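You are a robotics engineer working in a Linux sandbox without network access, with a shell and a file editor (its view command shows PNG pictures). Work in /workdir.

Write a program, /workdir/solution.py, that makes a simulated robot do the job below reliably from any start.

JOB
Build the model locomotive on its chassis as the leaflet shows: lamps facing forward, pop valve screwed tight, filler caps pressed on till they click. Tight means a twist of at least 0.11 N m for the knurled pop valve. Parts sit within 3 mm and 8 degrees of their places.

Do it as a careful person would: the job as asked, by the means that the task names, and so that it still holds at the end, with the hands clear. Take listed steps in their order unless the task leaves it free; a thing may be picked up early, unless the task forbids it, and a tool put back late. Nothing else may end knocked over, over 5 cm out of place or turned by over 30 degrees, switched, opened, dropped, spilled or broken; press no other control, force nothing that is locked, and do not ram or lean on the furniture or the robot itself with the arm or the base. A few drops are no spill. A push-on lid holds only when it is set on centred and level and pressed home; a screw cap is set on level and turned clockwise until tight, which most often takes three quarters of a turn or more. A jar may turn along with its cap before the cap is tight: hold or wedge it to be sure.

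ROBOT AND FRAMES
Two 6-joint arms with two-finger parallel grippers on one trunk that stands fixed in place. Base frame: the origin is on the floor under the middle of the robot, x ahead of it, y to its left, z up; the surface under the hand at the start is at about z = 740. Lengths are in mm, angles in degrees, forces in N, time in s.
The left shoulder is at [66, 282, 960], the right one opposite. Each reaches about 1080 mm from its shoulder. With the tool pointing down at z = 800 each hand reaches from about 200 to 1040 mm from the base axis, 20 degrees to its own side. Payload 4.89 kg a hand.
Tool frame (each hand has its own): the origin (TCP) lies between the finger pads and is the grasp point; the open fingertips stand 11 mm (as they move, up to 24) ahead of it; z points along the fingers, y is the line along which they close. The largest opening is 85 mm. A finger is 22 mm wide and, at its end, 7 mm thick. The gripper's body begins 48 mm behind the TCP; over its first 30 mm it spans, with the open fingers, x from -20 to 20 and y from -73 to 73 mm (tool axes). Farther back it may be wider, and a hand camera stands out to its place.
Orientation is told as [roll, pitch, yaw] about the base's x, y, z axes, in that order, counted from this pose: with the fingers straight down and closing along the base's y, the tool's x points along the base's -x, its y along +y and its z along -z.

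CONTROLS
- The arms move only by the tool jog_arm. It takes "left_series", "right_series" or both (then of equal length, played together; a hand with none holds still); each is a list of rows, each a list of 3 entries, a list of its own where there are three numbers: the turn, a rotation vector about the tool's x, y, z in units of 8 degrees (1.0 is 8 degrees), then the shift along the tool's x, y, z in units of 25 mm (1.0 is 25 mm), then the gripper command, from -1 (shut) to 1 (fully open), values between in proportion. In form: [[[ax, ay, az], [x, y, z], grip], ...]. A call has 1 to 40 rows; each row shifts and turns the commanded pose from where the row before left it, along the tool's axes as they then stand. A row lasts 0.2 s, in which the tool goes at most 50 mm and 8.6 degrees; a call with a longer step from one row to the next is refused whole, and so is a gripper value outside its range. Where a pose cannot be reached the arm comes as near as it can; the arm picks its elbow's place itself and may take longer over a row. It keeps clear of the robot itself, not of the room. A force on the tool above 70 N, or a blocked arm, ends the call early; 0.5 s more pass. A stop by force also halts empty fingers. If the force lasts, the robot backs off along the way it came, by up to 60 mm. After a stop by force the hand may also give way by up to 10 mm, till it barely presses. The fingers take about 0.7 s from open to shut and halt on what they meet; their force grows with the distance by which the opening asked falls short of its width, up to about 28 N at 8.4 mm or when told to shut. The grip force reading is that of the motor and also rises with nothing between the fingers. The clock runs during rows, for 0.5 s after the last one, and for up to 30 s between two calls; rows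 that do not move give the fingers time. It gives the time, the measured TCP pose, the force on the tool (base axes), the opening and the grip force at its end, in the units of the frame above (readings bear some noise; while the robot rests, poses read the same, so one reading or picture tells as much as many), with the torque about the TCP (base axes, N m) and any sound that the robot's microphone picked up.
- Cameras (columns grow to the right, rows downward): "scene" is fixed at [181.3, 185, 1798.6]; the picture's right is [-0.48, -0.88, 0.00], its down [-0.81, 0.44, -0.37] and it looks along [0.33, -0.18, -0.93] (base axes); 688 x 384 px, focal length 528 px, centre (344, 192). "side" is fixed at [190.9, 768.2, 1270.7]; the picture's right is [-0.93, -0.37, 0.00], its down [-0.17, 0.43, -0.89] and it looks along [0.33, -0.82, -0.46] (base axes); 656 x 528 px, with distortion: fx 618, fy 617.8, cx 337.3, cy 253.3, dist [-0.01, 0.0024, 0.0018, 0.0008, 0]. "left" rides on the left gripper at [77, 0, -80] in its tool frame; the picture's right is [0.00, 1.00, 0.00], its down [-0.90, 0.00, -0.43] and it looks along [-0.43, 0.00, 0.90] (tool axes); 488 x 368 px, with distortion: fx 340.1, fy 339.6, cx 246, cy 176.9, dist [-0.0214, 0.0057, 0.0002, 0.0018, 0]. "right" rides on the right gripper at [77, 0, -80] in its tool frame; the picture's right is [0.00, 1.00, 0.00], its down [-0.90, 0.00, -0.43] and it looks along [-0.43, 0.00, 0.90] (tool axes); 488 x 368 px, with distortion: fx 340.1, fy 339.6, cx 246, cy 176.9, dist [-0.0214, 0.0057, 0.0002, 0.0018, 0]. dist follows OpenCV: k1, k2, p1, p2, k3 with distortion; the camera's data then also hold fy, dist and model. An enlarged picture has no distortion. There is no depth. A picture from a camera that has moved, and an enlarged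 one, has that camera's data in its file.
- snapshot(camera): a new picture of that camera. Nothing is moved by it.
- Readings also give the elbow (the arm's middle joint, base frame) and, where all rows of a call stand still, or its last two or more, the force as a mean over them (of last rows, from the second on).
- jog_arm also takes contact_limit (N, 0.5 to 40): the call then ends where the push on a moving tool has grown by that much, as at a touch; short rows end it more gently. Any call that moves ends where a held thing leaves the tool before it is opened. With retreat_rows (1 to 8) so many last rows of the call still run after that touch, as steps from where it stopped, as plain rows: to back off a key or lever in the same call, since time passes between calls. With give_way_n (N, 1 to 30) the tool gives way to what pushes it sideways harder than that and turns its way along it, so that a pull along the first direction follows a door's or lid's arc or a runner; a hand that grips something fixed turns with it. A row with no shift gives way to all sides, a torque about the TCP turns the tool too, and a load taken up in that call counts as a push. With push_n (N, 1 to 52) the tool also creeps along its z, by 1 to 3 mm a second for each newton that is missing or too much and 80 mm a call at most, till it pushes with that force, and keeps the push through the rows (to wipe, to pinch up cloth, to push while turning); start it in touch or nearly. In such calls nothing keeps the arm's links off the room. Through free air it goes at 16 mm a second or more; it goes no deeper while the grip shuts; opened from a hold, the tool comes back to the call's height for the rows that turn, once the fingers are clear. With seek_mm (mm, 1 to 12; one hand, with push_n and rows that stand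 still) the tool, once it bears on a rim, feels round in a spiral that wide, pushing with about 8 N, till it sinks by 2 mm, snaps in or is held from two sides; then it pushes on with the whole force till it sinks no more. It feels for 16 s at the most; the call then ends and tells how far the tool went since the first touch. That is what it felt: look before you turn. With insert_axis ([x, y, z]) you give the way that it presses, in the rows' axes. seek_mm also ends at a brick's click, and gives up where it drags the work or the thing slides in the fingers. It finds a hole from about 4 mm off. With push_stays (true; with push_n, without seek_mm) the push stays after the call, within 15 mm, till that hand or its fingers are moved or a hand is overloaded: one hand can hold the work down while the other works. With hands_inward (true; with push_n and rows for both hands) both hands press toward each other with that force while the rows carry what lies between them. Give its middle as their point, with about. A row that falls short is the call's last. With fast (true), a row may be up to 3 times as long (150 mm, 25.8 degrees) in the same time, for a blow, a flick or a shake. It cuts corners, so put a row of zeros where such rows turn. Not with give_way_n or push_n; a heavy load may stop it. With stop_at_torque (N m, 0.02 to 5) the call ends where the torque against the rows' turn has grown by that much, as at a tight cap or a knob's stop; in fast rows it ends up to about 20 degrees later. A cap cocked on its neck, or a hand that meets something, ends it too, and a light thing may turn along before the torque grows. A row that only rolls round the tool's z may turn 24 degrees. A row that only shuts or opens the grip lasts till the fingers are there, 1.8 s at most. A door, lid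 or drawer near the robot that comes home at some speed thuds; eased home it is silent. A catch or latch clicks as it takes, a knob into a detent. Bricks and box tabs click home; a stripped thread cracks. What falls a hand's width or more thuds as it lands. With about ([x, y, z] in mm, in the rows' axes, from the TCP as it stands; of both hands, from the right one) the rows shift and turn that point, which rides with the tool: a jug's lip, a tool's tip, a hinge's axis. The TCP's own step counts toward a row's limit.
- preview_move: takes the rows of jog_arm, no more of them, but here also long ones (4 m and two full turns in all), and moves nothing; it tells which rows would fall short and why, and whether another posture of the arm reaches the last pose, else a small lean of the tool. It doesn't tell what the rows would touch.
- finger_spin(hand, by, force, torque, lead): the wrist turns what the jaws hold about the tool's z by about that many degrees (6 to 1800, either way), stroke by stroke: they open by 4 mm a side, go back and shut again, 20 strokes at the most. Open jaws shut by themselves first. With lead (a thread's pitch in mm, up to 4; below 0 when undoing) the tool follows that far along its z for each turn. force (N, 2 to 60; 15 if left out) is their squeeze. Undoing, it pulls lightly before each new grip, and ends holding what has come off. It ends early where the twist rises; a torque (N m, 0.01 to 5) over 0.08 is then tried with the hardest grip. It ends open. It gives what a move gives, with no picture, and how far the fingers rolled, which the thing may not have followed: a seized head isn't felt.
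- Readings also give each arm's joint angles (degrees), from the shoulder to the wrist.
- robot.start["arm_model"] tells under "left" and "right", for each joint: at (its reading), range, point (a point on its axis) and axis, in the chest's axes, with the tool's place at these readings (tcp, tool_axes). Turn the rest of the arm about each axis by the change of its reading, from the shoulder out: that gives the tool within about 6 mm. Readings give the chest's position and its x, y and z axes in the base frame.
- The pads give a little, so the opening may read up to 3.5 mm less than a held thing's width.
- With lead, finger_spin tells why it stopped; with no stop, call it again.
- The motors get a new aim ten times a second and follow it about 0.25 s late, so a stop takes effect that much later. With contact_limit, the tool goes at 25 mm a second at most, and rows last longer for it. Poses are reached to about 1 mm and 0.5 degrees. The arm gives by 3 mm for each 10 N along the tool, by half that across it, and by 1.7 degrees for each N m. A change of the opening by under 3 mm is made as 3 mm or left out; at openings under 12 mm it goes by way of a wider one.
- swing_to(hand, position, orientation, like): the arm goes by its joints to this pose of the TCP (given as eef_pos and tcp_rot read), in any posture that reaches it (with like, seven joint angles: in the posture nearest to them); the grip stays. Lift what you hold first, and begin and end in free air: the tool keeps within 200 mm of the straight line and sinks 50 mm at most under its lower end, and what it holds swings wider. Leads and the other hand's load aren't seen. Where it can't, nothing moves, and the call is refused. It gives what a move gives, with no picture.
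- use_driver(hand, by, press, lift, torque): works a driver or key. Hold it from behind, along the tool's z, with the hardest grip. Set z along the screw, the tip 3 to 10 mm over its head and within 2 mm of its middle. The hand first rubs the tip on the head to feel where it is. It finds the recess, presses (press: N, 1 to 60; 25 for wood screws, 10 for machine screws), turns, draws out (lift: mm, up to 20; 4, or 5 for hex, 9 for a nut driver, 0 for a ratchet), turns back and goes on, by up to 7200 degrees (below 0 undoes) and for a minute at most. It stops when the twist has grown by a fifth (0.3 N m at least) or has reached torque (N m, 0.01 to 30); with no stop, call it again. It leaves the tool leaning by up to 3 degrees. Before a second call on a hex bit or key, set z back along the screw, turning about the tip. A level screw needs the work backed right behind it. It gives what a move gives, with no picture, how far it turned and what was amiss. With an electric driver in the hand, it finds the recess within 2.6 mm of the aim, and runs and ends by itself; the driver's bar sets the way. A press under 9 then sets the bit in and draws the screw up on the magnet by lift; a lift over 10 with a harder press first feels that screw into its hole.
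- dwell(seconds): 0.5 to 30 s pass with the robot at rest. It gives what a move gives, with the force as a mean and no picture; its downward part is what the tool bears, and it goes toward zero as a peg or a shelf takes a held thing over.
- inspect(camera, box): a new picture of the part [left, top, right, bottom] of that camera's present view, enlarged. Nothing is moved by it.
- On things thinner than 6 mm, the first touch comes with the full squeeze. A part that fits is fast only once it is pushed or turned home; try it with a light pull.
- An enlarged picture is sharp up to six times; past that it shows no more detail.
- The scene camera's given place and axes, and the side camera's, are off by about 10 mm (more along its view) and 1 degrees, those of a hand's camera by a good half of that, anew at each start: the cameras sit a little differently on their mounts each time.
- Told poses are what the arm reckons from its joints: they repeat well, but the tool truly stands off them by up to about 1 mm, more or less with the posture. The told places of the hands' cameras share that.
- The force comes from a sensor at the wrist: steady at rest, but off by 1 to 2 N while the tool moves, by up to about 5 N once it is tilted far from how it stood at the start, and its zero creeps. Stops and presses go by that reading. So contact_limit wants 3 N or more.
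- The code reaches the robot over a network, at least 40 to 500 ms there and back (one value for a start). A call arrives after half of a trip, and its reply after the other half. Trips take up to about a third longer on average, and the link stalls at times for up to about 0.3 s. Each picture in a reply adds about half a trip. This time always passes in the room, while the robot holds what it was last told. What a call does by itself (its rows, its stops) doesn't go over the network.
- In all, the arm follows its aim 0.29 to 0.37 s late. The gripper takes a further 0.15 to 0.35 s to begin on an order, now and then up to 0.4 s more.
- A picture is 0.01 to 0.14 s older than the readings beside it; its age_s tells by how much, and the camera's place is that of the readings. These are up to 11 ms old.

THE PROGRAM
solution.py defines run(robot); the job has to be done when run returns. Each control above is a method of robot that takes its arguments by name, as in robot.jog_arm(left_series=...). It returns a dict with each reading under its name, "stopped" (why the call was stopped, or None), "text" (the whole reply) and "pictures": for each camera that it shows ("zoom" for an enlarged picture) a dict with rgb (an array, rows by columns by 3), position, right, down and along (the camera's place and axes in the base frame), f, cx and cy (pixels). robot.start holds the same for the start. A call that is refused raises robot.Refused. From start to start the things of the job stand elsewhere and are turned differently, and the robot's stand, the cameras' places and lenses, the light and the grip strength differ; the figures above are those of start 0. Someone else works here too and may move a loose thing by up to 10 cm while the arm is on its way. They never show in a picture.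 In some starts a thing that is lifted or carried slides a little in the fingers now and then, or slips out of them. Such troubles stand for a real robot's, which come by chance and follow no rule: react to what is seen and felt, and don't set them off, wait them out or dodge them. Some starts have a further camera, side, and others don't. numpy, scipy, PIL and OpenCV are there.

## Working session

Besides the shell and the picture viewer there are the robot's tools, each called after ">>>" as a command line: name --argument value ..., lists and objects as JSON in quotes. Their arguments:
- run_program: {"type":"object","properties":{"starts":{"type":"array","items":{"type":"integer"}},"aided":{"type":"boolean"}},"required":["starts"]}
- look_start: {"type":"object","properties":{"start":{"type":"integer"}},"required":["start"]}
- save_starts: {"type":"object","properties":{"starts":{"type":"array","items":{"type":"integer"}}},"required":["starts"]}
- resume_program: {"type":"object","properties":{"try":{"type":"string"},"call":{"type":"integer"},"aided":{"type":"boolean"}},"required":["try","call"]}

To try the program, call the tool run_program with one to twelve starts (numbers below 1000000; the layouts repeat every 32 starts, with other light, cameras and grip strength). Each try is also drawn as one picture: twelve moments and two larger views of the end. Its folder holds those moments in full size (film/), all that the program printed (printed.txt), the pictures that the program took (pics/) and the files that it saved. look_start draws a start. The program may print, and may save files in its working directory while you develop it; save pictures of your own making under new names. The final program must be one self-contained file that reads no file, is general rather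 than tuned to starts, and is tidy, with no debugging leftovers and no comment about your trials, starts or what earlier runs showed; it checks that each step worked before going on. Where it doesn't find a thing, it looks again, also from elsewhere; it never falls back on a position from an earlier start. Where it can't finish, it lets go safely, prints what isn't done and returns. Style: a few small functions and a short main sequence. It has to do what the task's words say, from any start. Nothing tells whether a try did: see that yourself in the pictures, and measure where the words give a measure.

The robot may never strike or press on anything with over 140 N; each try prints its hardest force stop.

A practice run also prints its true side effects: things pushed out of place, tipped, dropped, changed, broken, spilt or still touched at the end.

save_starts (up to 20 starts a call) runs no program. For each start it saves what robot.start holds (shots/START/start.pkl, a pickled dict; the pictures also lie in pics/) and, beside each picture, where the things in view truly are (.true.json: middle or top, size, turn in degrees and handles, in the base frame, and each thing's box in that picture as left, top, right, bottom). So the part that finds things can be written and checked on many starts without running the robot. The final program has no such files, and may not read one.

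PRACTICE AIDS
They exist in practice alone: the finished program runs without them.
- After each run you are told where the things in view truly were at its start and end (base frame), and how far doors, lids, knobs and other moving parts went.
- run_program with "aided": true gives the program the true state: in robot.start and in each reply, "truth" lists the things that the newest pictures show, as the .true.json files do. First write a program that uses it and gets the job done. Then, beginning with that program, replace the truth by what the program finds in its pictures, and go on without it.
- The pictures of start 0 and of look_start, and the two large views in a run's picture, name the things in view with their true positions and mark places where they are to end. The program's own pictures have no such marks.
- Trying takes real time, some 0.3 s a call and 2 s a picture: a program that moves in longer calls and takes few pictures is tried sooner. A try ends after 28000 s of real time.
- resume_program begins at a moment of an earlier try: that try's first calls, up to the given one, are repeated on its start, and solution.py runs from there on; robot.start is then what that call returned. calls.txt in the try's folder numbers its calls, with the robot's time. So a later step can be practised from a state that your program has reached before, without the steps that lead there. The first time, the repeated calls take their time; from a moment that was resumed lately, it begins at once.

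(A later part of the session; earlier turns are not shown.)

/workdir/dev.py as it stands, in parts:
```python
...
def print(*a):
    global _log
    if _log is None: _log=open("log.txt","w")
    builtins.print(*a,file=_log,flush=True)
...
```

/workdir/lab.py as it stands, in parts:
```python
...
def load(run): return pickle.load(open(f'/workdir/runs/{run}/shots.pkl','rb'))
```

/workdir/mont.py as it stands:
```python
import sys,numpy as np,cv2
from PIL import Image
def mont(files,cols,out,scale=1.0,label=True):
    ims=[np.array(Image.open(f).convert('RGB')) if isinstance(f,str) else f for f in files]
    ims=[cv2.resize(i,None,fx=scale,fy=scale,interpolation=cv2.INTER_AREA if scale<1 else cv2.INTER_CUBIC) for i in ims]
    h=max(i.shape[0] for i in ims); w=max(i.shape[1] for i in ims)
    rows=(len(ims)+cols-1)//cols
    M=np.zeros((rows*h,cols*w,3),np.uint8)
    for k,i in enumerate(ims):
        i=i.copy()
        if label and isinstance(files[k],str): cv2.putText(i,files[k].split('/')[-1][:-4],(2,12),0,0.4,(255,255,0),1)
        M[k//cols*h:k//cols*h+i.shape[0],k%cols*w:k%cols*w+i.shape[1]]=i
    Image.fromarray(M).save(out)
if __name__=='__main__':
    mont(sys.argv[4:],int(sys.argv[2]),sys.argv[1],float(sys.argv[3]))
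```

```bash
cd /workdir; cat src/00_head.py src/10_geometry.py src/20_things.py
```

```text
from dataclasses import dataclass, field
from functools import lru_cache

import cv2
import numpy as np
from scipy.optimize import least_squares
from scipy.spatial import ConvexHull, cKDTree
from scipy.spatial.transform import Rotation
# ---------------------------------------------------------------- poses

X, Y, Z = np.eye(3)
DOWN = np.diag([-1.0, 1.0, -1.0])       # tool axes with the fingers straight down


def unit(v):
    v = np.asarray(v, float)
    return v / np.maximum(np.linalg.norm(v, axis=-1, keepdims=True), 1e-12)


def turn(axis, degrees):
    return cv2.Rodrigues(unit(axis) * np.radians(degrees))[0]


def turn_vector(rotation):
    """Rotation vector in degrees."""
    return Rotation.from_matrix(rotation[:3, :3]).as_rotvec(degrees=True)


def pose(position=(0, 0, 0), rotation=np.eye(3)):
    T = np.eye(4)
    T[:3, :3], T[:3, 3] = rotation, position
    return T


def inverse(T):
    return pose(-T[:3, :3].T @ T[:3, 3], T[:3, :3].T)


def apply(T, points):
    return np.asarray(points, float) @ T[:3, :3].T + T[:3, 3]


def shifted(T, offset):
    return pose(T[:3, 3] + offset, T[:3, :3])


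def nudged(T, step, pivot):
    """T shifted by step[:3] (mm) and turned by step[3:] (degrees) about a point."""
    R = cv2.Rodrigues(np.radians(step[3:6]))[0]
    return pose(pivot + step[:3] - R @ pivot, R) @ T


def angle_between(a, b):
    return np.degrees(np.arccos(np.clip(np.sum(unit(a) * unit(b), -1), -1, 1)))


def aligning(a, b):
    """The least rotation that takes direction a to direction b."""
    axis = np.cross(a, b)
    if np.linalg.norm(axis) < 1e-9:
        axis = np.cross(a, X if abs(unit(a)[0]) < 0.9 else Y)
    return turn(axis, angle_between(a, b))


def spaced(low, high, step, least=1):
    """Middles of equal intervals of about the given length."""
    count = max(least, int(abs(high - low) / step + 0.37))
    return low + (np.arange(count) + 0.5) * (high - low) / count


def grid(*values):
    return np.stack(np.meshgrid(*values, indexing="ij"), -1).reshape(-1, len(values))


# ---------------------------------------------------------------- shapes

@dataclass
class Piece:
    """A convex solid, or a mere marking if it has no planes."""
    edges: np.ndarray                   # point, tangent
    planes: np.ndarray = None           # normal, offset
    skin: np.ndarray = None             # point, normal
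    colour: int = 0
    cone: np.ndarray = None             # both ends of the axis, both radii


def line(a, b, step=2.0):
    a, b = np.array(a, float), np.array(b, float)
    points = a + np.outer(spaced(0, 1, step / np.linalg.norm(b - a), 2), b - a)
    return np.hstack([points, np.tile(unit(b - a), (len(points), 1))])


def spokes(axis, count):
    angles = (np.arange(count) + 0.5) * 2 * np.pi / count
    u = np.roll(axis, 1)
    return np.outer(np.cos(angles), u) + np.outer(np.sin(angles), np.cross(axis, u))


def ring(centre, axis, radius):
    out = spokes(axis, max(10, int(radius * 3.1)))
    return [Piece(np.hstack([centre + radius * out, np.cross(axis, out)]))]


def box(colour, *spans):
    low, high = np.array(spans, float).T
    edges, skin = [], []
    for k in range(3):
        for a in grid(*[spans[i] if i != k else [low[k]] for i in range(3)]):
            edges.append(line(a, a + (high - low) * np.eye(3)[k]))
        for side, sign in ((low, -1), (high, 1)):
            face = grid(*[spaced(*spans[i], 2.5) if i != k else [side[k]] for i in range(3)])
            skin.append(np.hstack([face, np.tile(sign * np.eye(3)[k], (len(face), 1))]))
    planes = np.vstack([np.c_[np.eye(3), high], np.c_[-np.eye(3), -low]])
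    return [Piece(np.vstack(edges), planes, np.vstack(skin), colour)]


def turned(colour, origin, axis, *profile, smooth=False):
    """A solid of revolution; the profile lists (way along the axis, radius)."""
    pieces = []
    for (s0, r0), (s1, r1) in zip(profile, profile[1:]):
        if s0 == s1:
            continue
        a, b = origin + s0 * axis, origin + s1 * axis
        slope = (r0 - r1) / (s1 - s0)
        out = spokes(axis, 16)
        normals = unit(out + slope * axis)
        planes = np.vstack([np.c_[normals, np.sum(normals * (a + 0.98 * r0 * out), 1)],
                            np.r_[axis, axis @ b], np.r_[-axis, -axis @ a]])
        skin = []
        for t in spaced(0, 1, 2.5 / np.hypot(s1 - s0, r1 - r0)):
            r = r0 + t * (r1 - r0)
            out = spokes(axis, max(6, int(r * 2.51)))
            skin.append(np.c_[a + t * (b - a) + r * out, unit(out + slope * axis)])
        for end, radius, sign in ((a, r0, -1), (b, r1, 1)):
            for r in spaced(0, radius, 2.5):
                out = spokes(axis, max(3, int(r * 2.51)))
                skin.append(np.c_[end + r * out, np.tile(sign * axis, (len(out), 1))])
        rims = [ring(a, axis, r0)[0].edges, ring(b, axis, r1)[0].edges]
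        edges = np.zeros((0, 6)) if smooth else np.vstack(rims)
        pieces.append(Piece(edges, planes, np.vstack(skin), colour, np.r_[a, b, r0, r1]))
    return pieces


class Shape:
    """A rigid thing put together from pieces, in its own frame."""

    def __init__(self, pieces):
        solids = [p for p in pieces if p.planes is not None]
        self.planes = np.vstack([p.planes for p in solids])
        self.first_plane = np.cumsum([0] + [len(p.planes) for p in solids])[:-1]
        self.cones = [p.cone for p in solids if p.cone is not None]
        edges = np.vstack([p.edges for p in pieces])
        edges = edges[np.sort(np.unique(edges.round(5), axis=0, return_index=True)[1])]
        self.edges = edges[self.distance(edges[:, :3]) > -0.1]
        skin = np.vstack([np.c_[p.skin, np.full(len(p.skin), p.colour)] for p in solids])
        self.skin = skin[self.distance(skin[:, :3] + 0.3 * skin[:, 3:6]) > 0]
        self.cloud = np.vstack([self.skin[:, :3], self.edges[:, :3]])
        self.centre = (self.cloud.min(0) + self.cloud.max(0)) / 2
        self.radius = np.linalg.norm(self.cloud - self.centre, axis=1).max()
        self.hull = self.cloud[ConvexHull(self.cloud).vertices]

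    def distance(self, points):
        """Distance from the surface, never too large; negative inside."""
        over = points @ self.planes[:, :3].T - self.planes[:, 3]
        return np.maximum.reduceat(over, self.first_plane, axis=1).min(1)

    def hides(self, eye, points, slack=0.6):
        """Which points the shape hides from the eye."""
        rays = points - eye
        length = np.linalg.norm(rays, axis=1, keepdims=True)
        rate = (rays / length) @ self.planes[:, :3].T
        rate[np.abs(rate) < 1e-9] = 1e-9
        reach = (self.planes[:, 3] - 0.03 - self.planes[:, :3] @ eye) / rate
        enter = np.maximum.reduceat(np.where(rate < 0, reach, 0), self.first_plane, axis=1)
        leave = np.minimum.reduceat(np.where(rate > 0, reach, 1e9), self.first_plane, axis=1)
        return np.any((enter < leave) & (enter < length - slack), axis=1)

    def outline(self, eye):
        """Points and tangents of all edges, the rounded contours among them, as seen from the eye."""
        found = [self.edges]
        for cone in self.cones:
            a, b, (r0, r1) = cone[:3], cone[3:6], cone[6:]
            length = np.linalg.norm(b - a)
            axis = (b - a) / length
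            along = (eye - a) @ axis
            across = eye - a - along * axis
            cos = (r0 + (r1 - r0) * along / length) / max(np.linalg.norm(across), 1e-6)
            if abs(cos) < 1:
                u = unit(across)
                for sign in (-1, 1):
                    out = cos * u + sign * np.sqrt(1 - cos ** 2) * np.cross(axis, u)
                    found.append(line(a + r0 * out, b + r1 * out, 1.5))
        return np.vstack(found)
# ---------------------------------------------------------------- the kit
# The locomotive's frame: origin on the deck between the side tanks, x forward, z up.

GREEN, RED, BRASS, COPPER, WHITE, BLACK, SLATE, STEEL, WOOD, MAT = range(10)
O = np.zeros(3)
MAT_TOP, TABLE_TOP = -72.0, -81.0
MAT_SPANS = (-358, 358), (-191, 98)
TABLE_SPANS = (-560, 580), (-230, 325)


def at(x=0.0, y=0.0, z=0.0):
    return np.array([x, y, z], float)


def stub(colour, origin, foot, top, radius):
    return turned(colour, origin, Z, (foot, radius), (top - 1, radius), (top, radius - 1))


def chassis_pieces():
    pegs = [(91, 0), (71, 0), (42, 0), (-32, 0), (-83, 0)]
    pegs += [(x, side * y) for side in (-1, 1) for x, y in ((32, 39), (-32, 39), (-60, 36), (-111, 26))]
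    pieces = box(BLACK, (-123.9, 102), (-52.9, 52.9), (-3.5, 0)) + box(RED, (102, 121.9), (-52.9, 52.9), (-25.7, 0))
    for x, y in pegs:
        pieces += turned(STEEL, at(x, y), Z, (0, 2.5), (7, 2.5))
    for side in (-1, 1):
        pieces += box(STEEL, (108.3, 113.7), (side * 41 - 2.7, side * 41 + 2.7), (0, 8.8))
        pieces += ring(at(122, side * 32, -13.6), X, 4.1)
    return pieces


def tank_pieces():
    return box(GREEN, (-47.8, 47.8), (-11.8, 11.8), (0, 29.8)) + stub(BRASS, O, 29.8, 36, 4.5)


def boiler_pieces():
    ends = [-54.8, -51.5, -48.5, -6.5, -3.5, 48.5, 51.5, 54.8]
    pieces = box(BLACK, (-47.8, 47.8), (-12.4, 12.4), (0, 11.5))
    for k, (a, b) in enumerate(zip(ends, ends[1:])):
        pieces += turned(BRASS if k % 2 else GREEN, at(z=34), X, (a, 23.9), (b, 23.9))
    return (pieces + turned(GREEN, at(22), Z, (50, 13.8), (58.8, 13.8)) + stub(COPPER, at(22), 58.8, 72, 6.9)
            + turned(BRASS, at(-27), Z, (52, 8.8), (58.9, 8.8)) + stub(BRASS, at(-27), 58.9, 68, 4))


def smokebox_pieces():
    return (turned(BLACK, at(z=34), X, (-19.8, 27), (-2, 27), (19.8, 27)) + ring(at(20, 0, 34), X, 10)
            + box(BLACK, (-17.9, 17.9), (-14.8, 14.8), (0, 8.8))
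            + turned(BLACK, O, Z, (54, 11.7), (61.7, 11.7)) + stub(COPPER, O, 61.7, 74, 5.4))


def chimney_pieces():
    return (turned(BLACK, O, Z, (0, 12), (4.5, 9.1), (36, 8.5)) + ring(at(z=46), Z, 5.9)
            + turned(COPPER, O, Z, (36, 8.5), (41, 11.5), (46, 9.5)))


def dome_pieces():
    crown = [(17 + 14 * np.sin(a), 14 * np.cos(a)) for a in np.radians([0, 15, 30, 45, 60, 75, 88])]
    return turned(BRASS, O, Z, (0, 14), (14, 14)) + turned(BRASS, O, Z, (14, 14), *crown, smooth=True)


def valve_pieces():
    return (turned(BRASS, O, Z, (0, 9.9), (10.7, 9.9)) + ring(O, Z, 4.2) + ring(at(z=27.8), Z, 7.1)
            + turned(BRASS, O, Z, (10.7, 6.1), (14.6, 4.3), (22.2, 4.5), (27.8, 7.1), smooth=True))


def door_pieces():
    return (turned(BRASS, O, Z, (-20, 8.5), (-19, 9.5), (0, 9.5)) + turned(SLATE, O, Z, (0, 23.9), (4.1, 23.9))
            + turned(SLATE, O, Z, (4.1, 23.9), (7.2, 15), (8.6, 6.5), smooth=True)
            + turned(STEEL, O, Z, (8.6, 6.5), (18.7, 6.5)))


def gas_pieces():
    return turned(RED, O, Z, (0, 11), (9, 11), (36, 11), (39, 9)) + turned(BRASS, O, Z, (39, 3.5), (45, 3.5))


def cab_pieces(depth, height, middle):
    pieces = (box(GREEN, (-depth, depth), (-48.9, 48.9), (0, height))
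              + box(GREEN, (middle - 1.4, middle + 1.4), (-48.9, 48.9), (height, 84))
              + box(GREEN, (middle - 3.8, middle + 3.8), (-48.9, 48.9), (84, 89.8)) + stub(STEEL, at(middle), 89.8, 97, 2.5))
    for face, y, radius in grid([-1.5, 1.5], [-30.3, 30.3], [9.2, 11.1]):
        pieces += ring(at(middle + face, y, 66), X, radius)
    return pieces


def roof_pieces():
    pieces = box(SLATE, (-33.8, 33.8), (-52.2, 52.2), (0, 3.6)) + box(SLATE, (-10.6, 10.6), (-13.9, 13.9), (3.6, 16))
    for side in (-1, 1):
        pieces += ring(at(22 * side, 0, 3.7), Z, 3.7)
    return pieces


def buffer_pieces():
    return (turned(STEEL, O, Z, (-17.1, 3), (-16.1, 3.9), (0, 3.9)) + turned(RED, O, Z, (0, 6.9), (14, 6.9))
            + turned(STEEL, O, Z, (14, 10.9), (16.6, 10.9)))


def lamp_pieces():
    return (box(WHITE, (-7.9, 7.9), (-7.9, 7.9), (0, 19.9)) + turned(WHITE, O, Z, (19.9, 3.8), (24, 3.8))
            + turned(BRASS, at(z=11), X, (7.9, 5.9), (10, 5.9)))


def cap_pieces():
    return turned(BRASS, O, Z, (0, 8), (6, 8), (10.5, 8), (13, 5.1))


def bench_shapes():
    """What stands fixed round the chassis, in the locomotive's frame."""
    blocks = [((205.5, 227.5), (-66.5, -34.5), (MAT_TOP, -28)), ((173, 193), (-177.5, -97.5), (MAT_TOP, -40)),
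              ((281.5, 333.5), (-141, -134), (MAT_TOP, -64)), ((281.5, 333.5), (-87, -80), (MAT_TOP, -64)),
              ((-141, 141), (-57, 57), (MAT_TOP, -58))]
    gear = box(BLACK, (-124, 102), (-52, 52), (-58, -3.5)) + box(STEEL, (-141, -124), (-43, 43), (-25, -2))
    return [Shape(box(WOOD, *spans)) for spans in blocks] + [Shape(gear)]
```

```bash
cd /workdir; cat src/30_vision.py src/40_kinematics.py; cat dev.py
```

```text
# ---------------------------------------------------------------- seeing

@dataclass
class Thing:
    shape: Shape
    pose: np.ndarray

    @property
    def centre(self):
        return apply(self.pose, self.shape.centre)


class View:
    """A picture without distortion, with its camera's pose and the things that ride on that camera."""

    def __init__(self, picture, camera, riders=()):
        self.rgb, self.f = picture["rgb"], picture["f"]
        self.middle = np.array([picture["cx"], picture["cy"]])
        self.size = np.array(self.rgb.shape[1::-1])
        self.camera, self.riders = camera, list(riders)
        self.tones = cv2.GaussianBlur(np.log(self.rgb.astype(np.float32) + 25), (0, 0), 0.8)

    @property
    def eye(self):
        return self.camera[:3, 3]

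    def project(self, points):
        local = (points - self.eye) @ self.camera[:3, :3]
        return self.middle + self.f * local[..., :2] / np.maximum(local[..., 2:], 1.0)

    def scale(self, points):
        """Pixels to the millimetre."""
        return self.f / np.maximum((points - self.eye) @ self.camera[:3, 2], 1.0)

    def shows(self, points, margin=3):
        pixels = self.project(points)
        return np.all((pixels > margin) & (pixels < self.size - 1 - margin), axis=-1)


def hidden(eye, points, things, slack=0.6):
    """Which points lie behind one of the things."""
    result = np.zeros(len(points), bool)
    rays = unit(points - eye)
    for thing in things:
        offset = thing.centre - eye
        near = ~result & (offset @ offset - np.maximum(rays @ offset, 0) ** 2 < thing.shape.radius ** 2)
        if near.any():
            back = inverse(thing.pose)
            result[near] = thing.shape.hides(apply(back, eye), apply(back, points[near]), slack)
    return result


def visible_edges(shape, T, view, others):
    edges = shape.outline(apply(inverse(T), view.eye))
    edges = edges[view.shows(apply(T, edges[:, :3]))]
    return edges[~hidden(view.eye, apply(T, edges[:, :3]), [*view.riders, Thing(shape, T), *others])]


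def trace_edges(view, T, edges, reach):
    """Looks across each edge for a step in the picture about `reach` mm off at most.

    Returns the pixels of the steps, the normals, the steps' trustworthiness and their distance in pixels."""
    points = apply(T, edges[:, :3])
    pixels = view.project(points)
    along = unit(view.project(points + 0.1 * edges[:, 3:] @ T[:3, :3].T) - pixels)
    normals = along[:, ::-1] * [-1, 1]
    spread = max(1.2, reach * np.median(view.scale(points)))
    ways = np.arange(-int(2 * spread) - 3, int(2 * spread) + 4)
    profile = 0
    for aside in (-1.5, 0, 1.5):
        where = (pixels[:, None] + ways[:, None] * normals[:, None] + aside * along[:, None]).astype(np.float32)
        profile += cv2.remap(view.tones, where[..., 0], where[..., 1], cv2.INTER_LINEAR,
                             borderMode=cv2.BORDER_REPLICATE) / 3
    slope = np.linalg.norm(profile[:, 2:] - profile[:, :-2], axis=2)
    before, here, after = slope[:, :-2], slope[:, 1:-1], slope[:, 2:]
    merit = (here >= before) * (here >= after) * here / (here + 0.25) * np.exp(-0.5 * (ways[2:-2] / spread) ** 2)
    best = np.arange(len(edges)), merit.argmax(1)
    a, b, c = before[best], here[best], after[best]
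    offsets = ways[2:-2][best[1]] + np.clip(0.5 * (a - c) / np.minimum(a - 2 * b + c, -1e-6), -1, 1)
    trust = np.clip((b - 0.04) / 0.15, 0, 1) * (merit[best] > 0)
    return pixels + offsets[:, None] * normals, normals, trust, offsets, spread


def fit_edges(shape, T, views, others=(), reaches=(2.0, 1.2, 0.7, 0.4, 0.3), prior=None):
    """Moves a pose until the shape's edges lie on those in the pictures.

    A prior is (pose, matrix): the matrix weighs the shift and turn away from that pose."""
    for reach in reaches:
        traced = []
        for view in views:
            edges = visible_edges(shape, T, view, others)
            if len(edges) > 5:
                traced.append((view, edges[:, :3], *trace_edges(view, T, edges, reach)))
        for _ in range(4):
            centre = apply(T, shape.centre)
            normal, pull = np.diag([0.3, 0.3, 0.3, 0.05, 0.05, 0.05]), np.zeros(6)
            for view, points, steps, normals, trust, _, spread in traced:
                points = apply(T, points)
                pixels = view.project(points)
                misses = np.sum((steps - pixels) * normals, 1)
                slant = -np.sum(normals * (pixels - view.middle), 1) / view.f
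                gain = np.c_[normals, slant] @ view.camera[:3, :3].T * view.scale(points)[:, None]
                jacobian = np.c_[gain, np.radians(np.cross(points - centre, gain))]
                weighted = jacobian.T * trust ** 2 / (1 + (2 * misses / spread) ** 2)
                normal, pull = normal + weighted @ jacobian, pull + weighted @ misses
            if prior is not None:
                anchor, weights = prior
                back = np.r_[apply(anchor, shape.centre) - centre, turn_vector(anchor @ inverse(T))]
                normal, pull = normal + weights.T @ weights, pull + weights.T @ weights @ back
            T = nudged(T, np.linalg.solve(normal, pull), centre)
    return T


def edge_support(shape, T, views, others=()):
    """The share of the shape's visible edges that the pictures bear out, and how many those are."""
    hits = [np.zeros(0)]
    for view in views:
        edges = visible_edges(shape, T, view, others)
        if len(edges) > 5:
            _, _, trust, offsets, spread = trace_edges(view, T, edges, 0.25)
            hits.append(np.sqrt(trust) * np.exp(-0.5 * (offsets / spread) ** 2))
    hits = np.concatenate(hits)
    return hits.sum() / max(len(hits), 20), len(hits)
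# ---------------------------------------------------------------- the robot's body
# The left arm is the mirror image of the right one.

SHOULDER = at(60, -420, 960)
UPPER_ARM, FOREARM, SIDESTEP, WRIST, HAND = 425.0, 392.0, 134.0, 100.0, 242.0
JOINT_RANGE = np.array([[-120, 120], [-70, 108], [14, 156], [-40, 250], [22, 158], [-168, 168]])
MIRROR = {"right": np.ones(3), "left": np.array([1.0, -1.0, 1.0])}
CAMERA_MOUNT = pose(at(76.87, 0, -80.07), turn(Y, -25.455) @ turn(Z, 90))
OPEN = 85.0


def joints_for(side, tools):
    """Joint angles for a stack of tool poses, and by how many degrees they keep within their ranges."""
    x, z, position = (tools[..., :3, k] * MIRROR[side] for k in (0, 2, 3))
    wrist = position - HAND * z - SHOULDER
    span = np.maximum(np.hypot(wrist[..., 0], wrist[..., 1]), SIDESTEP)
    swing = np.arctan2(wrist[..., 1], wrist[..., 0]) - np.arcsin(SIDESTEP / span)
    ahead = np.stack([np.cos(swing), np.sin(swing), 0 * swing], -1)
    across = np.cross(Z, ahead)
    link = unit(np.cross(z, across))
    out, up = np.sum((wrist - WRIST * link) * ahead, -1), (wrist - WRIST * link)[..., 2]
    elbow = np.arccos(np.clip((out ** 2 + up ** 2 - UPPER_ARM ** 2 - FOREARM ** 2) / (2 * UPPER_ARM * FOREARM), -1, 1))
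    lift = np.arctan2(out, up) - np.arctan2(FOREARM * np.sin(elbow), UPPER_ARM + FOREARM * np.cos(elbow))
    pitch = np.arctan2(link[..., 2], np.sum(link * ahead, -1))
    bend = np.arccos(np.clip(np.sum(z * across, -1), -1, 1))
    roll = np.arctan2(-np.sum(x * np.cross(z, link), -1), -np.sum(x * link, -1))
    joints = np.degrees(np.stack([swing, lift, elbow, lift + elbow + pitch, bend, roll], -1))
    return joints, np.minimum(joints - JOINT_RANGE[:, 0], JOINT_RANGE[:, 1] - joints).min(-1)


def arm_at(side, joints):
    """The tool's pose at these joint angles, and balls (centre, radius) that fill the arm."""
    swing, lift, elbow, wrist, bend, roll = np.radians(joints)
    ahead = at(np.cos(swing), np.sin(swing))
    across = np.cross(Z, ahead)
    upper, fore, link = (np.sin(a) * ahead + np.cos(a) * Z
                         for a in (lift, lift + elbow, lift + elbow - wrist + np.pi / 2))
    z = np.sin(bend) * np.cross(across, link) + np.cos(bend) * across
    x = -np.cos(roll) * link - np.sin(roll) * np.cross(z, link)
    end = SHOULDER + UPPER_ARM * upper + FOREARM * fore
    cuff = end + SIDESTEP * across + WRIST * link
    balls = [(SHOULDER + 138 * across + way * upper, 62) for way in np.linspace(0, UPPER_ARM, 8)]
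    balls += [(end + 7 * across - way * fore, 50) for way in np.linspace(FOREARM, 0, 9)]
    balls += [(end - 15 * across, 48), (end + 70 * across, 45), (cuff - (WRIST + 15) * link, 48), (cuff - 55 * link, 45)]
    balls += [(cuff + way * z, 45) for way in (-20, 20, 60, 100)]
    x, z, position = (v * MIRROR[side] for v in (x, z, cuff + HAND * z))
    return (pose(position, np.c_[x, np.cross(z, x), z]),
            np.array([np.r_[centre * MIRROR[side], radius] for centre, radius in balls]))


def tip_reach(opening):
    """How far the fingertips stand ahead of the tool's origin."""
    return np.sqrt(57.15 ** 2 - (opening / 2 - 5.7) ** 2) - 33.0


def finger_boxes(opening):
    """Pads, their backs and the knuckles as spans along the tool's axes."""
    inner, tip = opening / 2, tip_reach(opening)
    one = [((-11, 11), (inner, inner + 7.5), (tip - 37.5, tip)),
           ((-8, 8), (inner + 7.5, inner + 14.5), (tip - 37.5, tip - 6.5)),
           ((-15, 15), (inner + 2, inner + 20), (tip - 43, tip - 37.5)),
           ((-19.5, 19.5), (inner, inner + 36), (tip - 60, tip - 43))]
    return one + [(x, (-y[1], -y[0]), z) for x, y, z in one]


def hand_boxes(opening):
    elbows = max(69, opening / 2 + 36)
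    return finger_boxes(opening) + [
        ((-19.5, 19.5), (-opening / 2 - 48, opening / 2 + 48) if opening < 42 else (-elbows, elbows), (-56, -50)),
        ((-20, 20), (-elbows, elbows), (-98, -56)), ((-38, 38), (-38, 38), (-160, -98)),
        ((-54, -29), (-19, 19), (-122, -84)), ((64, 90), (-16, 16), (-117, -84)), ((38, 100), (-16, 16), (-125, -100))]


@lru_cache(maxsize=None)
def finger_shape(opening):
    return Shape([piece for spans in finger_boxes(opening) for piece in box(BLACK, *spans)])


@lru_cache(maxsize=None)
def hand_balls(opening):
    """Points on the hand's surface, each with the extra room that it wants round it."""
    found = []
    for k, spans in enumerate(hand_boxes(opening)):
        step, extra = (3.0, 0.0) if k in (0, 1, 4, 5) else (8.0, 3.0)
        points = grid(*[np.linspace(a, b, int((b - a) / step) + 2) for a, b in spans])
        outer = np.any(np.isclose(points[:, :, None], np.array(spans)), axis=(1, 2))
        found.append(np.c_[points[outer], np.full(outer.sum(), extra)])
    return np.vstack(found)
import numpy as np, time, pickle, os
from scipy.spatial.transform import Rotation as Rot
R0=np.diag([-1.,1,-1])
def rz(a): return Rot.from_euler('z',a,degrees=True).as_matrix()
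def ry(a): return Rot.from_euler('y',a,degrees=True).as_matrix()
def rx(a): return Rot.from_euler('x',a,degrees=True).as_matrix()
def rpy2R(r): return Rot.from_euler('xyz',r,degrees=True).as_matrix()@R0
def R2rpy(R): return Rot.from_matrix(R@R0).as_euler('xyz',degrees=True)
import builtins
_log=None
def print(*a):
    global _log
    if _log is None: _log=open("log.txt","w")
    builtins.print(*a,file=_log,flush=True)
class Bot:
    def __init__(s,robot):
        s.r=robot; s.last=robot.start; s.grip={h:(1.0 if s.last[h+'_opening']>80 else -1.0) for h in('left','right')}; s.shots=[]
    def pose(s,h): return np.array(s.last[h+'_eef_pos']),rpy2R(s.last[h+'_tcp_rot'])
    def call(s,name,**k):
        t=time.time(); r=getattr(s.r,name)(**k)
        if 'time_s' in r: s.last=r
        s.dt=time.time()-t
        return r
    def rows(s,h,p,R,step=45,turn=8,frm=None):
        p0,Ra=frm or s.pose(h)
        if R is None: R=Ra
        rv=Rot.from_matrix(Ra.T@R).as_rotvec(degrees=True); d=np.array(p)-p0
        n=max(1,int(np.ceil(max(np.linalg.norm(d)/step,np.linalg.norm(rv)/turn))))
        out=[]
        for i in range(n):
            Ri=Ra@Rot.from_rotvec(rv*i/n,degrees=True).as_matrix()
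            out.append([(rv/n/8).tolist(),(Ri.T@d/n/25).tolist(),s.grip[h]])
        return out
    def go(s,h,p,R=None,step=45,turn=8,**k):
        rows=s.rows(h,p,R,step,turn)
        for i in range(0,len(rows),40):
            r=s.call('jog_arm',**{h+'_series':rows[i:i+40]},**k)
            if r['stopped']: print('STOPPED',r['stopped']); break
        q,Q=s.pose(h)
        print(h,'go',np.round(p,1),'err',np.round(q-p,1),None if R is None else np.round(Rot.from_matrix(Q@R.T).as_rotvec(degrees=True),2),'n',len(rows),'real %.1f'%s.dt,'t',s.last['time_s'],'F',s.last[h+'_contact_force'],'J',s.last[h+'_joint angles'])
        return r
    def setgrip(s,h,mm):
        s.grip[h]=float(np.clip(mm/85*2-1,-1,1))
        r=s.call('jog_arm',**{h+'_series':[[[0,0,0],[0,0,0],s.grip[h]]]})
        print('grip',mm,r[h+'_opening'],r[h+'_finger_force'],'t',r['time_s'])
        return r
    def snap(s,cam,tag=''):
        r=s.call('snapshot',camera=cam); p=r['pictures'][cam]; s.keep(p,cam,tag); return p
    def zoom(s,cam,box,tag=''):
        r=s.call('inspect',camera=cam,box=[int(b) for b in box]); p=r['pictures']['zoom']; s.keep(p,cam,tag); return p
    def keep(s,p,cam,tag):
        p=dict(p); p['cam']=cam; p['tag']=tag; p['read']={k:v for k,v in s.last.items() if k not in('pictures','text','arm_model') and not isinstance(v,dict)}
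        s.shots.append(p)
    def save(s): pickle.dump(s.shots,open('shots.pkl','wb'))
CAM=np.array([77.,0,-80]); TILT=25.4
def view(target,dist,yaw,lean):
    """tool pose whose camera looks at target from dist, view direction leaning `lean` from the vertical towards heading yaw"""
    R=rz(yaw)@ry(-(lean-TILT))@R0
    along=R@np.array([-np.sin(np.radians(TILT)),0,np.cos(np.radians(TILT))])
    return np.array(target)-dist*along-R@CAM,R
def proj(p,X):
    d=np.asarray(X,float)-p['position']; z=d@p['along']
    return np.stack([p['cx']+p['f']*(d@p['right'])/z,p['cy']+p['f']*(d@p['down'])/z],-1)
```

```bash
cd /workdir; ls start0/pics shots/3/pics v | head -120; python3 -c "
import json
d=json.load(open('shots/14/pics/000_scene.true.json'))
print(json.dumps(d)[:2500])
"; cat lab.py | head -80
```

```text
shots/3/pics:
000_left.json
000_left.png
000_left.true.json
000_right.json
000_right.png
000_right.true.json
000_scene.json
000_scene.png
000_scene.true.json
000_side.json
000_side.png
000_side.true.json

start0/pics:
000_left.json
000_left.png
000_right.json
000_right.png
000_scene.json
000_scene.png
000_side.json
000_side.png

v:
Ts.pkl
Ts2.pkl
a.png
b.png
c.png
d.png
scenes0.png
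scenes1.png
{"time_s": 0.0, "things": [{"name": "side tank", "centre": [313.0, 276.0, 767.0], "size": [96.0, 24.0, 36.0], "yaw": -67.0, "tilt": 0, "foot_top_z": [749.0, 785.0], "box": [170, 254, 222, 285]}, {"name": "side tank", "centre": [327.0, 127.0, 767.0], "size": [96.0, 24.0, 36.0], "yaw": -90.0, "tilt": 0, "foot_top_z": [749.0, 785.0], "box": [245, 255, 294, 270]}, {"name": "green boiler", "centre": [561.0, 256.0, 785.0], "size": [110.0, 48.0, 72.0], "yaw": 35.0, "tilt": 0, "foot_top_z": [749.0, 821.0], "box": [190, 125, 237, 179]}, {"name": "black smokebox", "centre": [302.0, 24.0, 786.0], "size": [40.0, 54.0, 74.0], "yaw": -78.0, "tilt": 0, "foot_top_z": [749.0, 823.0], "box": [307, 258, 332, 289]}, {"name": "smokebox door", "centre": [430.0, -258.0, 777.0], "size": [39.0, 48.0, 48.0], "yaw": -90.0, "tilt": 1, "foot_top_z": [752.0, 801.0], "box": [457, 201, 468, 224]}, {"name": "copper capped chimney", "centre": [300.0, -309.0, 772.0], "size": [24.0, 24.0, 46.0], "yaw": -79.0, "tilt": 0, "foot_top_z": [749.0, 795.0], "box": [478, 269, 496, 284]}, {"name": "brass dome", "centre": [550.0, -440.0, 755.0], "size": [28.0, 28.0, 31.0], "yaw": 20.0, "tilt": 0, "foot_top_z": [740.0, 771.0], "box": [528, 155, 545, 170]}, {"name": "red gas tank", "centre": [312.0, -153.0, 771.0], "size": [22.0, 22.0, 45.0], "yaw": -17.0, "tilt": 0, "foot_top_z": [749.0, 794.0], "box": [402, 263, 415, 277]}, {"name": "cab front", "centre": [433.0, 192.0, 797.0], "size": [16.0, 98.0, 97.0], "yaw": -90.0, "tilt": 0, "foot_top_z": [749.0, 846.0], "box": [230, 178, 248, 237]}, {"name": "coal bunker", "centre": [433.0, 277.0, 797.0], "size": [22.0, 98.0, 97.0], "yaw": -90.0, "tilt": 0, "foot_top_z": [749.0, 846.0], "box": [190, 178, 209, 236]}, {"name": "cab roof", "centre": [383.0, -362.0, 763.0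], "size": [68.0, 106.0, 16.0], "yaw": -16.0, "tilt": 8, "foot_top_z": [749.0, 777.0], "box": [479, 214, 537, 260]}, {"name": "front buffer", "centre": [276.0, -235.0, 752.0], "size": [34.0, 22.0, 22.0], "yaw": 160.0, "tilt": 124, "foot_top_z": [736.0, 768.0], "box": [441, 281, 453, 299]}, {"name": "white head lamp", "centre": [454.0, -211.0, 761.0], "size": [18.0, 16.0, 24.0], "yaw": 40.0, "tilt": 0, "foot_top_z": [749.0, 773.0], "box": [428, 198, 440, 210]}, {"name": "front buffer", "centre": [374.0, -114.0, 757.0], "size": [34.0, 22.0, 22.0], "yaw": 19.0, "tilt": 26, "foot_top_z": [739.0, 774.0], "box": [380, 232, 392, 249]}, {"name": "white head lamp", "centre": [388.0, -193.0, 761.0], "size": [1
"""dev-only measuring tools"""
import pickle,copy
for f in ('00_head','10_geometry'): exec(open(f'/workdir/src/{f}.py').read())
from PIL import Image
from mont import mont
GREY,GREEN,RED,BRASS,COPPER,WHITE,BLACK,STEEL,WOOD=range(9)
class V:
    def __init__(s,p,fix=np.eye(4)):
        s.p=p; s.rgb=p['rgb']; R=np.c_[p['right'],p['down'],p['along']]; u,_,vt=np.linalg.svd(R)
        s.told=pose(p['position'],u@vt); s.T=s.told@fix; s.f=p['f']; s.c=np.array([p['cx'],p['cy']])
        s.img=cv2.GaussianBlur(np.log(s.rgb.astype(np.float32)+25),(0,0),0.8)
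    def proj(s,P):
        q=apply(inverse(s.T),P); return s.c+s.f*q[...,:2]/q[...,2:]
def seen(shape,T,v):
    eye=apply(inverse(T),v.T[:3,3]); E=shape.outline(eye); uv=v.proj(apply(T,E[:,:3]))
    h,w=v.rgb.shape[:2]
    return E,(~shape.hides(eye,E[:,:3]))&(uv[:,0]>3)&(uv[:,1]>3)&(uv[:,0]<w-4)&(uv[:,1]<h-4)
def search(v,T,E,sig):
    P=apply(T,E[:,:3]); uv=v.proj(P); t=unit(v.proj(P+0.1*E[:,3:]@T[:3,:3].T)-uv); n=np.c_[-t[:,1],t[:,0]]
    L=int(2*sig)+2; s=np.arange(-L,L+1)
    prof=0
    for k in (-1.5,0,1.5):
        m=(uv[:,None]+s[None,:,None]*n[:,None]+k*t[:,None]).astype(np.float32)
        prof=prof+cv2.remap(v.img,m[...,0],m[...,1],cv2.INTER_LINEAR,borderMode=cv2.BORDER_REPLICATE)/3
    g=np.linalg.norm(prof[:,2:]-prof[:,:-2],axis=2); s=s[1:-1]
    pk=(g[:,1:-1]>=g[:,2:])&(g[:,1:-1]>=g[:,:-2])
    sc=pk*(g[:,1:-1]/(g[:,1:-1]+0.25))*np.exp(-0.5*(s[1:-1]/sig)**2)
    k=sc.argmax(1)+1; i=np.arange(len(k)); a,b,c=g[i,k-1],g[i,k],g[i,k+1]
    off=s[k]+np.clip(0.5*(a-c)/np.minimum(a-2*b+c,-1e-6),-1,1)
    w=np.clip((b-0.04)/0.15,0,1)*(sc.max(1)>0)
    return uv+off[:,None]*n,n,w,off
def fit(shape,T,views,sigs=(12,8,5,3,2,1.5)):
    for sig in sigs:
      for rep in range(2):
        obs=[]
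        for v in views:
            E,ok=seen(shape,T,v); E=E[ok]; obs.append((v,E,)+search(v,T,E,sig)[:3])
        c=apply(T,shape.centre)
        def res(x):
            Tx=nudged(T,x,c); return np.concatenate([w*np.sum((v.proj(apply(Tx,E[:,:3]))-q)*n,1) for v,E,q,n,w in obs]+[x*0.3])
        r=least_squares(res,np.zeros(6),loss='cauchy',f_scale=sig/2,max_nfev=6); T=nudged(T,r.x,c)
    return T
def draw(v,items,scale=1):
    im=cv2.resize(v.rgb,None,fx=scale,fy=scale,interpolation=cv2.INTER_CUBIC)
    for shape,T in items:
        E,ok=seen(shape,T,v)
        for u in v.proj(apply(T,E[ok,:3])): cv2.circle(im,tuple(np.round((u+.5)*scale-.5).astype(int)),0 if scale<2 else 1,(0,255,255),-1)
    return im
def fitshape(build,par,free,Ts,views,sigs=(4,3,2,1.5,1.5),perview=1.0,masks=None):
    """Ts: one pose a view; they are tied by a weak prior"""
    par=dict(par); Ts=list(Ts); nv=len(views)
    for sig in sigs:
        sh=Shape(build(**par)); A=[];b=[]
        dsh=[Shape(build(**{**par,k:par[k]+1e-3})) for k in free]
        for j,(v,T) in enumerate(zip(views,Ts)):
            E,ok=seen(sh,T,v); q,n,w,off=search(v,T,E[ok],sig); w=w/(1+(off/(sig/2))**2)**.5
            uv=v.proj(apply(T,E[ok,:3])); J=np.zeros((ok.sum(),len(free)+6*nv+6)); eye=apply(inverse(T),v.T[:3,3])
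            for i,d in enumerate(dsh):
                E2=d.outline(eye); idx=cKDTree(E2[:,:3]).query(E[ok,:3])
                J[:,i]=np.where(idx[0]<0.01,np.sum((v.proj(apply(T,E2[idx[1],:3]))-uv)*n,1)/1e-3,0)
            c=apply(T,sh.centre)
            for i in range(6):
                J[:,len(free)+6*j+i]=J[:,-6+i]=np.sum((v.proj(apply(nudged(T,np.eye(6)[i]*1e-3,c),E[ok,:3]))-uv)*n,1)/1e-3
            A.append(J*w[:,None]); b.append(off*w)
        A=np.vstack(A);b=np.concatenate(b)
        reg=np.r_[np.full(len(free),.5),np.tile([5,5,5,30,30,30],nv)*perview,np.full(6,.3)]
        H=A.T@A+np.diag(reg**2); x=np.linalg.solve(H,A.T@b)
        for i,k in enumerate(free): par[k]+=x[i]
        Ts=[nudged(T,x[len(free)+6*j:][:6]+x[-6:],apply(T,sh.centre)) for j,T in enumerate(Ts)]
    sd=np.sqrt(np.diag(np.linalg.inv(H)))
    print(' '.join(f'{k}={par[k]:.2f}'+('?' if sd[i]>.3 else '') for i,k in enumerate(free)),'rms',np.sqrt(np.mean(b**2)).round(2))
    return par,Ts
def load(run): return pickle.load(open(f'/workdir/runs/{run}/shots.pkl','rb'))
```

View /workdir/start0/pics/000_scene.png

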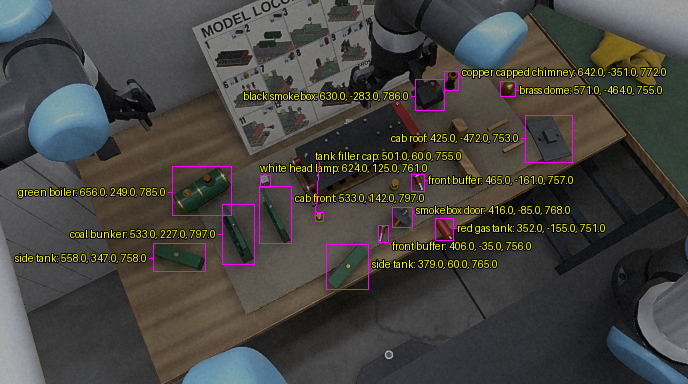

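```bash
cd /workdir; export OMP_NUM_THREADS=1; python3 -c "
import pickle
from mont import mont
import inspect as I
print(I.getsource(mont))
for r in ('004','005','006','007'):
    s=pickle.load(open(f'runs/{r}_start14/shots.pkl','rb'))
    print(r,[(i,p['cam'],p['tag']) for i,p in enumerate(s)])
s=pickle.load(open('runs/004_start14/shots.pkl','rb'))
from PIL import Image
"; ls runs/002_start1 runs/002_start1/*/ | head -60; ls runs/004_start14 runs/004_start14/pics | head -60
```

```text
def mont(files,cols,out,scale=1.0,label=True):
    ims=[np.array(Image.open(f).convert('RGB')) if isinstance(f,str) else f for f in files]
    ims=[cv2.resize(i,None,fx=scale,fy=scale,interpolation=cv2.INTER_AREA if scale<1 else cv2.INTER_CUBIC) for i in ims]
    h=max(i.shape[0] for i in ims); w=max(i.shape[1] for i in ims)
    rows=(len(ims)+cols-1)//cols
    M=np.zeros((rows*h,cols*w,3),np.uint8)
    for k,i in enumerate(ims):
        i=i.copy()
        if label and isinstance(files[k],str): cv2.putText(i,files[k].split('/')[-1][:-4],(2,12),0,0.4,(255,255,0),1)
        M[k//cols*h:k//cols*h+i.shape[0],k%cols*w:k%cols*w+i.shape[1]]=i
    Image.fromarray(M).save(out)

004 [(0, 'right', ''), (1, 'right', ''), (2, 'right', ''), (3, 'right', ''), (4, 'left', ''), (5, 'left', ''), (6, 'left', ''), (7, 'left', '')]
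005 [(0, 'right', 'door'), (1, 'right', 'door'), (2, 'right', 'door'), (3, 'right', 'roof'), (4, 'right', 'roof'), (5, 'right', 'roof'), (6, 'right', 'chim'), (7, 'right', 'chim'), (8, 'right', 'chim'), (9, 'right', 'dome'), (10, 'right', 'dome'), (11, 'right', 'dome'), (12, 'right', 'gas'), (13, 'right', 'gas'), (14, 'right', 'gas'), (15, 'right', 'buf1'), (16, 'right', 'buf1'), (17, 'right', 'buf1'), (18, 'right', 'buf2'), (19, 'right', 'buf2'), (20, 'right', 'buf2'), (21, 'right', 'lamp1'), (22, 'right', 'lamp1'), (23, 'right', 'lamp1'), (24, 'right', 'lamp2'), (25, 'right', 'lamp2'), (26, 'right', 'lamp2'), (27, 'right', 'smoke'), (28, 'right', 'smoke'), (29, 'right', 'smoke'), (30, 'right', 'valve'), (31, 'right', 'valve'), (32, 'right', 'valve'), (33, 'left', 'cap'), (34, 'left', 'cap'), (35, 'left', 'cap'), (36, 'left', 'tank'), (37, 'left', 'tank'), (38, 'left', 'tank'), (39, 'left', 'boiler'), (40, 'left', 'boiler'), (41, 'left', 'boiler'), (42, 'left', 'front'), (43, 'left', 'front'), (44, 'left', 'front'), (45, 'left', 'bunker'), (46, 'left', 'bunker'), (47, 'left', 'bunker')]
006 [(0, 'right', 'ch'), (1, 'right', 'ch'), (2, 'right', 'ch'), (3, 'right', 'ch'), (4, 'right', 'ch'), (5, 'right', 'ch'), (6, 'right', 'ch'), (7, 'right', 'ch'), (8, 'right', 'ch'), (9, 'right', 'ch'), (10, 'right', 'front'), (11, 'right', 'front'), (12, 'right', 'front'), (13, 'right', 'side'), (14, 'left', 'ch'), (15, 'left', 'ch'), (16, 'left', 'ch'), (17, 'left', 'ch'), (18, 'left', 'ch'), (19, 'left', 'ch'), (20, 'left', 'ch'), (21, 'left', 'ch'), (22, 'left', 'ch'), (23, 'left', 'ch'), (24, 'left', 'rear'), (25, 'left', 'rear'), (26, 'right', 'fingers'), (27, 'right', 'fingers'), (28, 'right', 'fingers'), (29, 'left', 'grip'), (30, 'left', 'grip'), (31, 'left', 'grip'), (32, 'left',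 'grip'), (33, 'left', 'grip'), (34, 'left', 'grip')]
007 [(0, 'right', 'fing'), (1, 'right', 'fing'), (2, 'right', 'fing'), (3, 'right', 'fing'), (4, 'right', 'fing'), (5, 'right', 'fing'), (6, 'right', 'fing'), (7, 'right', 'fing'), (8, 'right', 'fing'), (9, 'right', 'fing'), (10, 'right', 'fing'), (11, 'right', 'fing')]
runs/002_start1:
pics

runs/002_start1/pics/:
000_left.json
000_left.png
000_right.json
000_right.png
000_scene.json
000_scene.png
000_side.json
000_side.png
runs/004_start14:
calls.txt
film
film.png
pics
printed.txt
shots.pkl
solution.py

runs/004_start14/pics:
000_left.json
000_left.png
000_right.json
000_right.png
000_scene.json
000_scene.png
000_side.json
000_side.png
002_right.json
002_right.png
004_right.json
004_right.png
007_right.json
007_right.png
009_right.json
009_right.png
013_left.json
013_left.png
015_left.json
015_left.png
017_left.json
017_left.png
020_left.json
020_left.png
```

```bash
cd /workdir; export OMP_NUM_THREADS=1; python3 -c "
import pickle
from mont import mont
s=pickle.load(open('runs/004_start14/shots.pkl','rb'))
mont([p['rgb'] for p in s],4,'v/a.png')
s=pickle.load(open('runs/005_start14/shots.pkl','rb'))
mont([p['rgb'] for p in s[1::3]],4,'v/b.png',0.75)
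"
```

```text
(no output)
```

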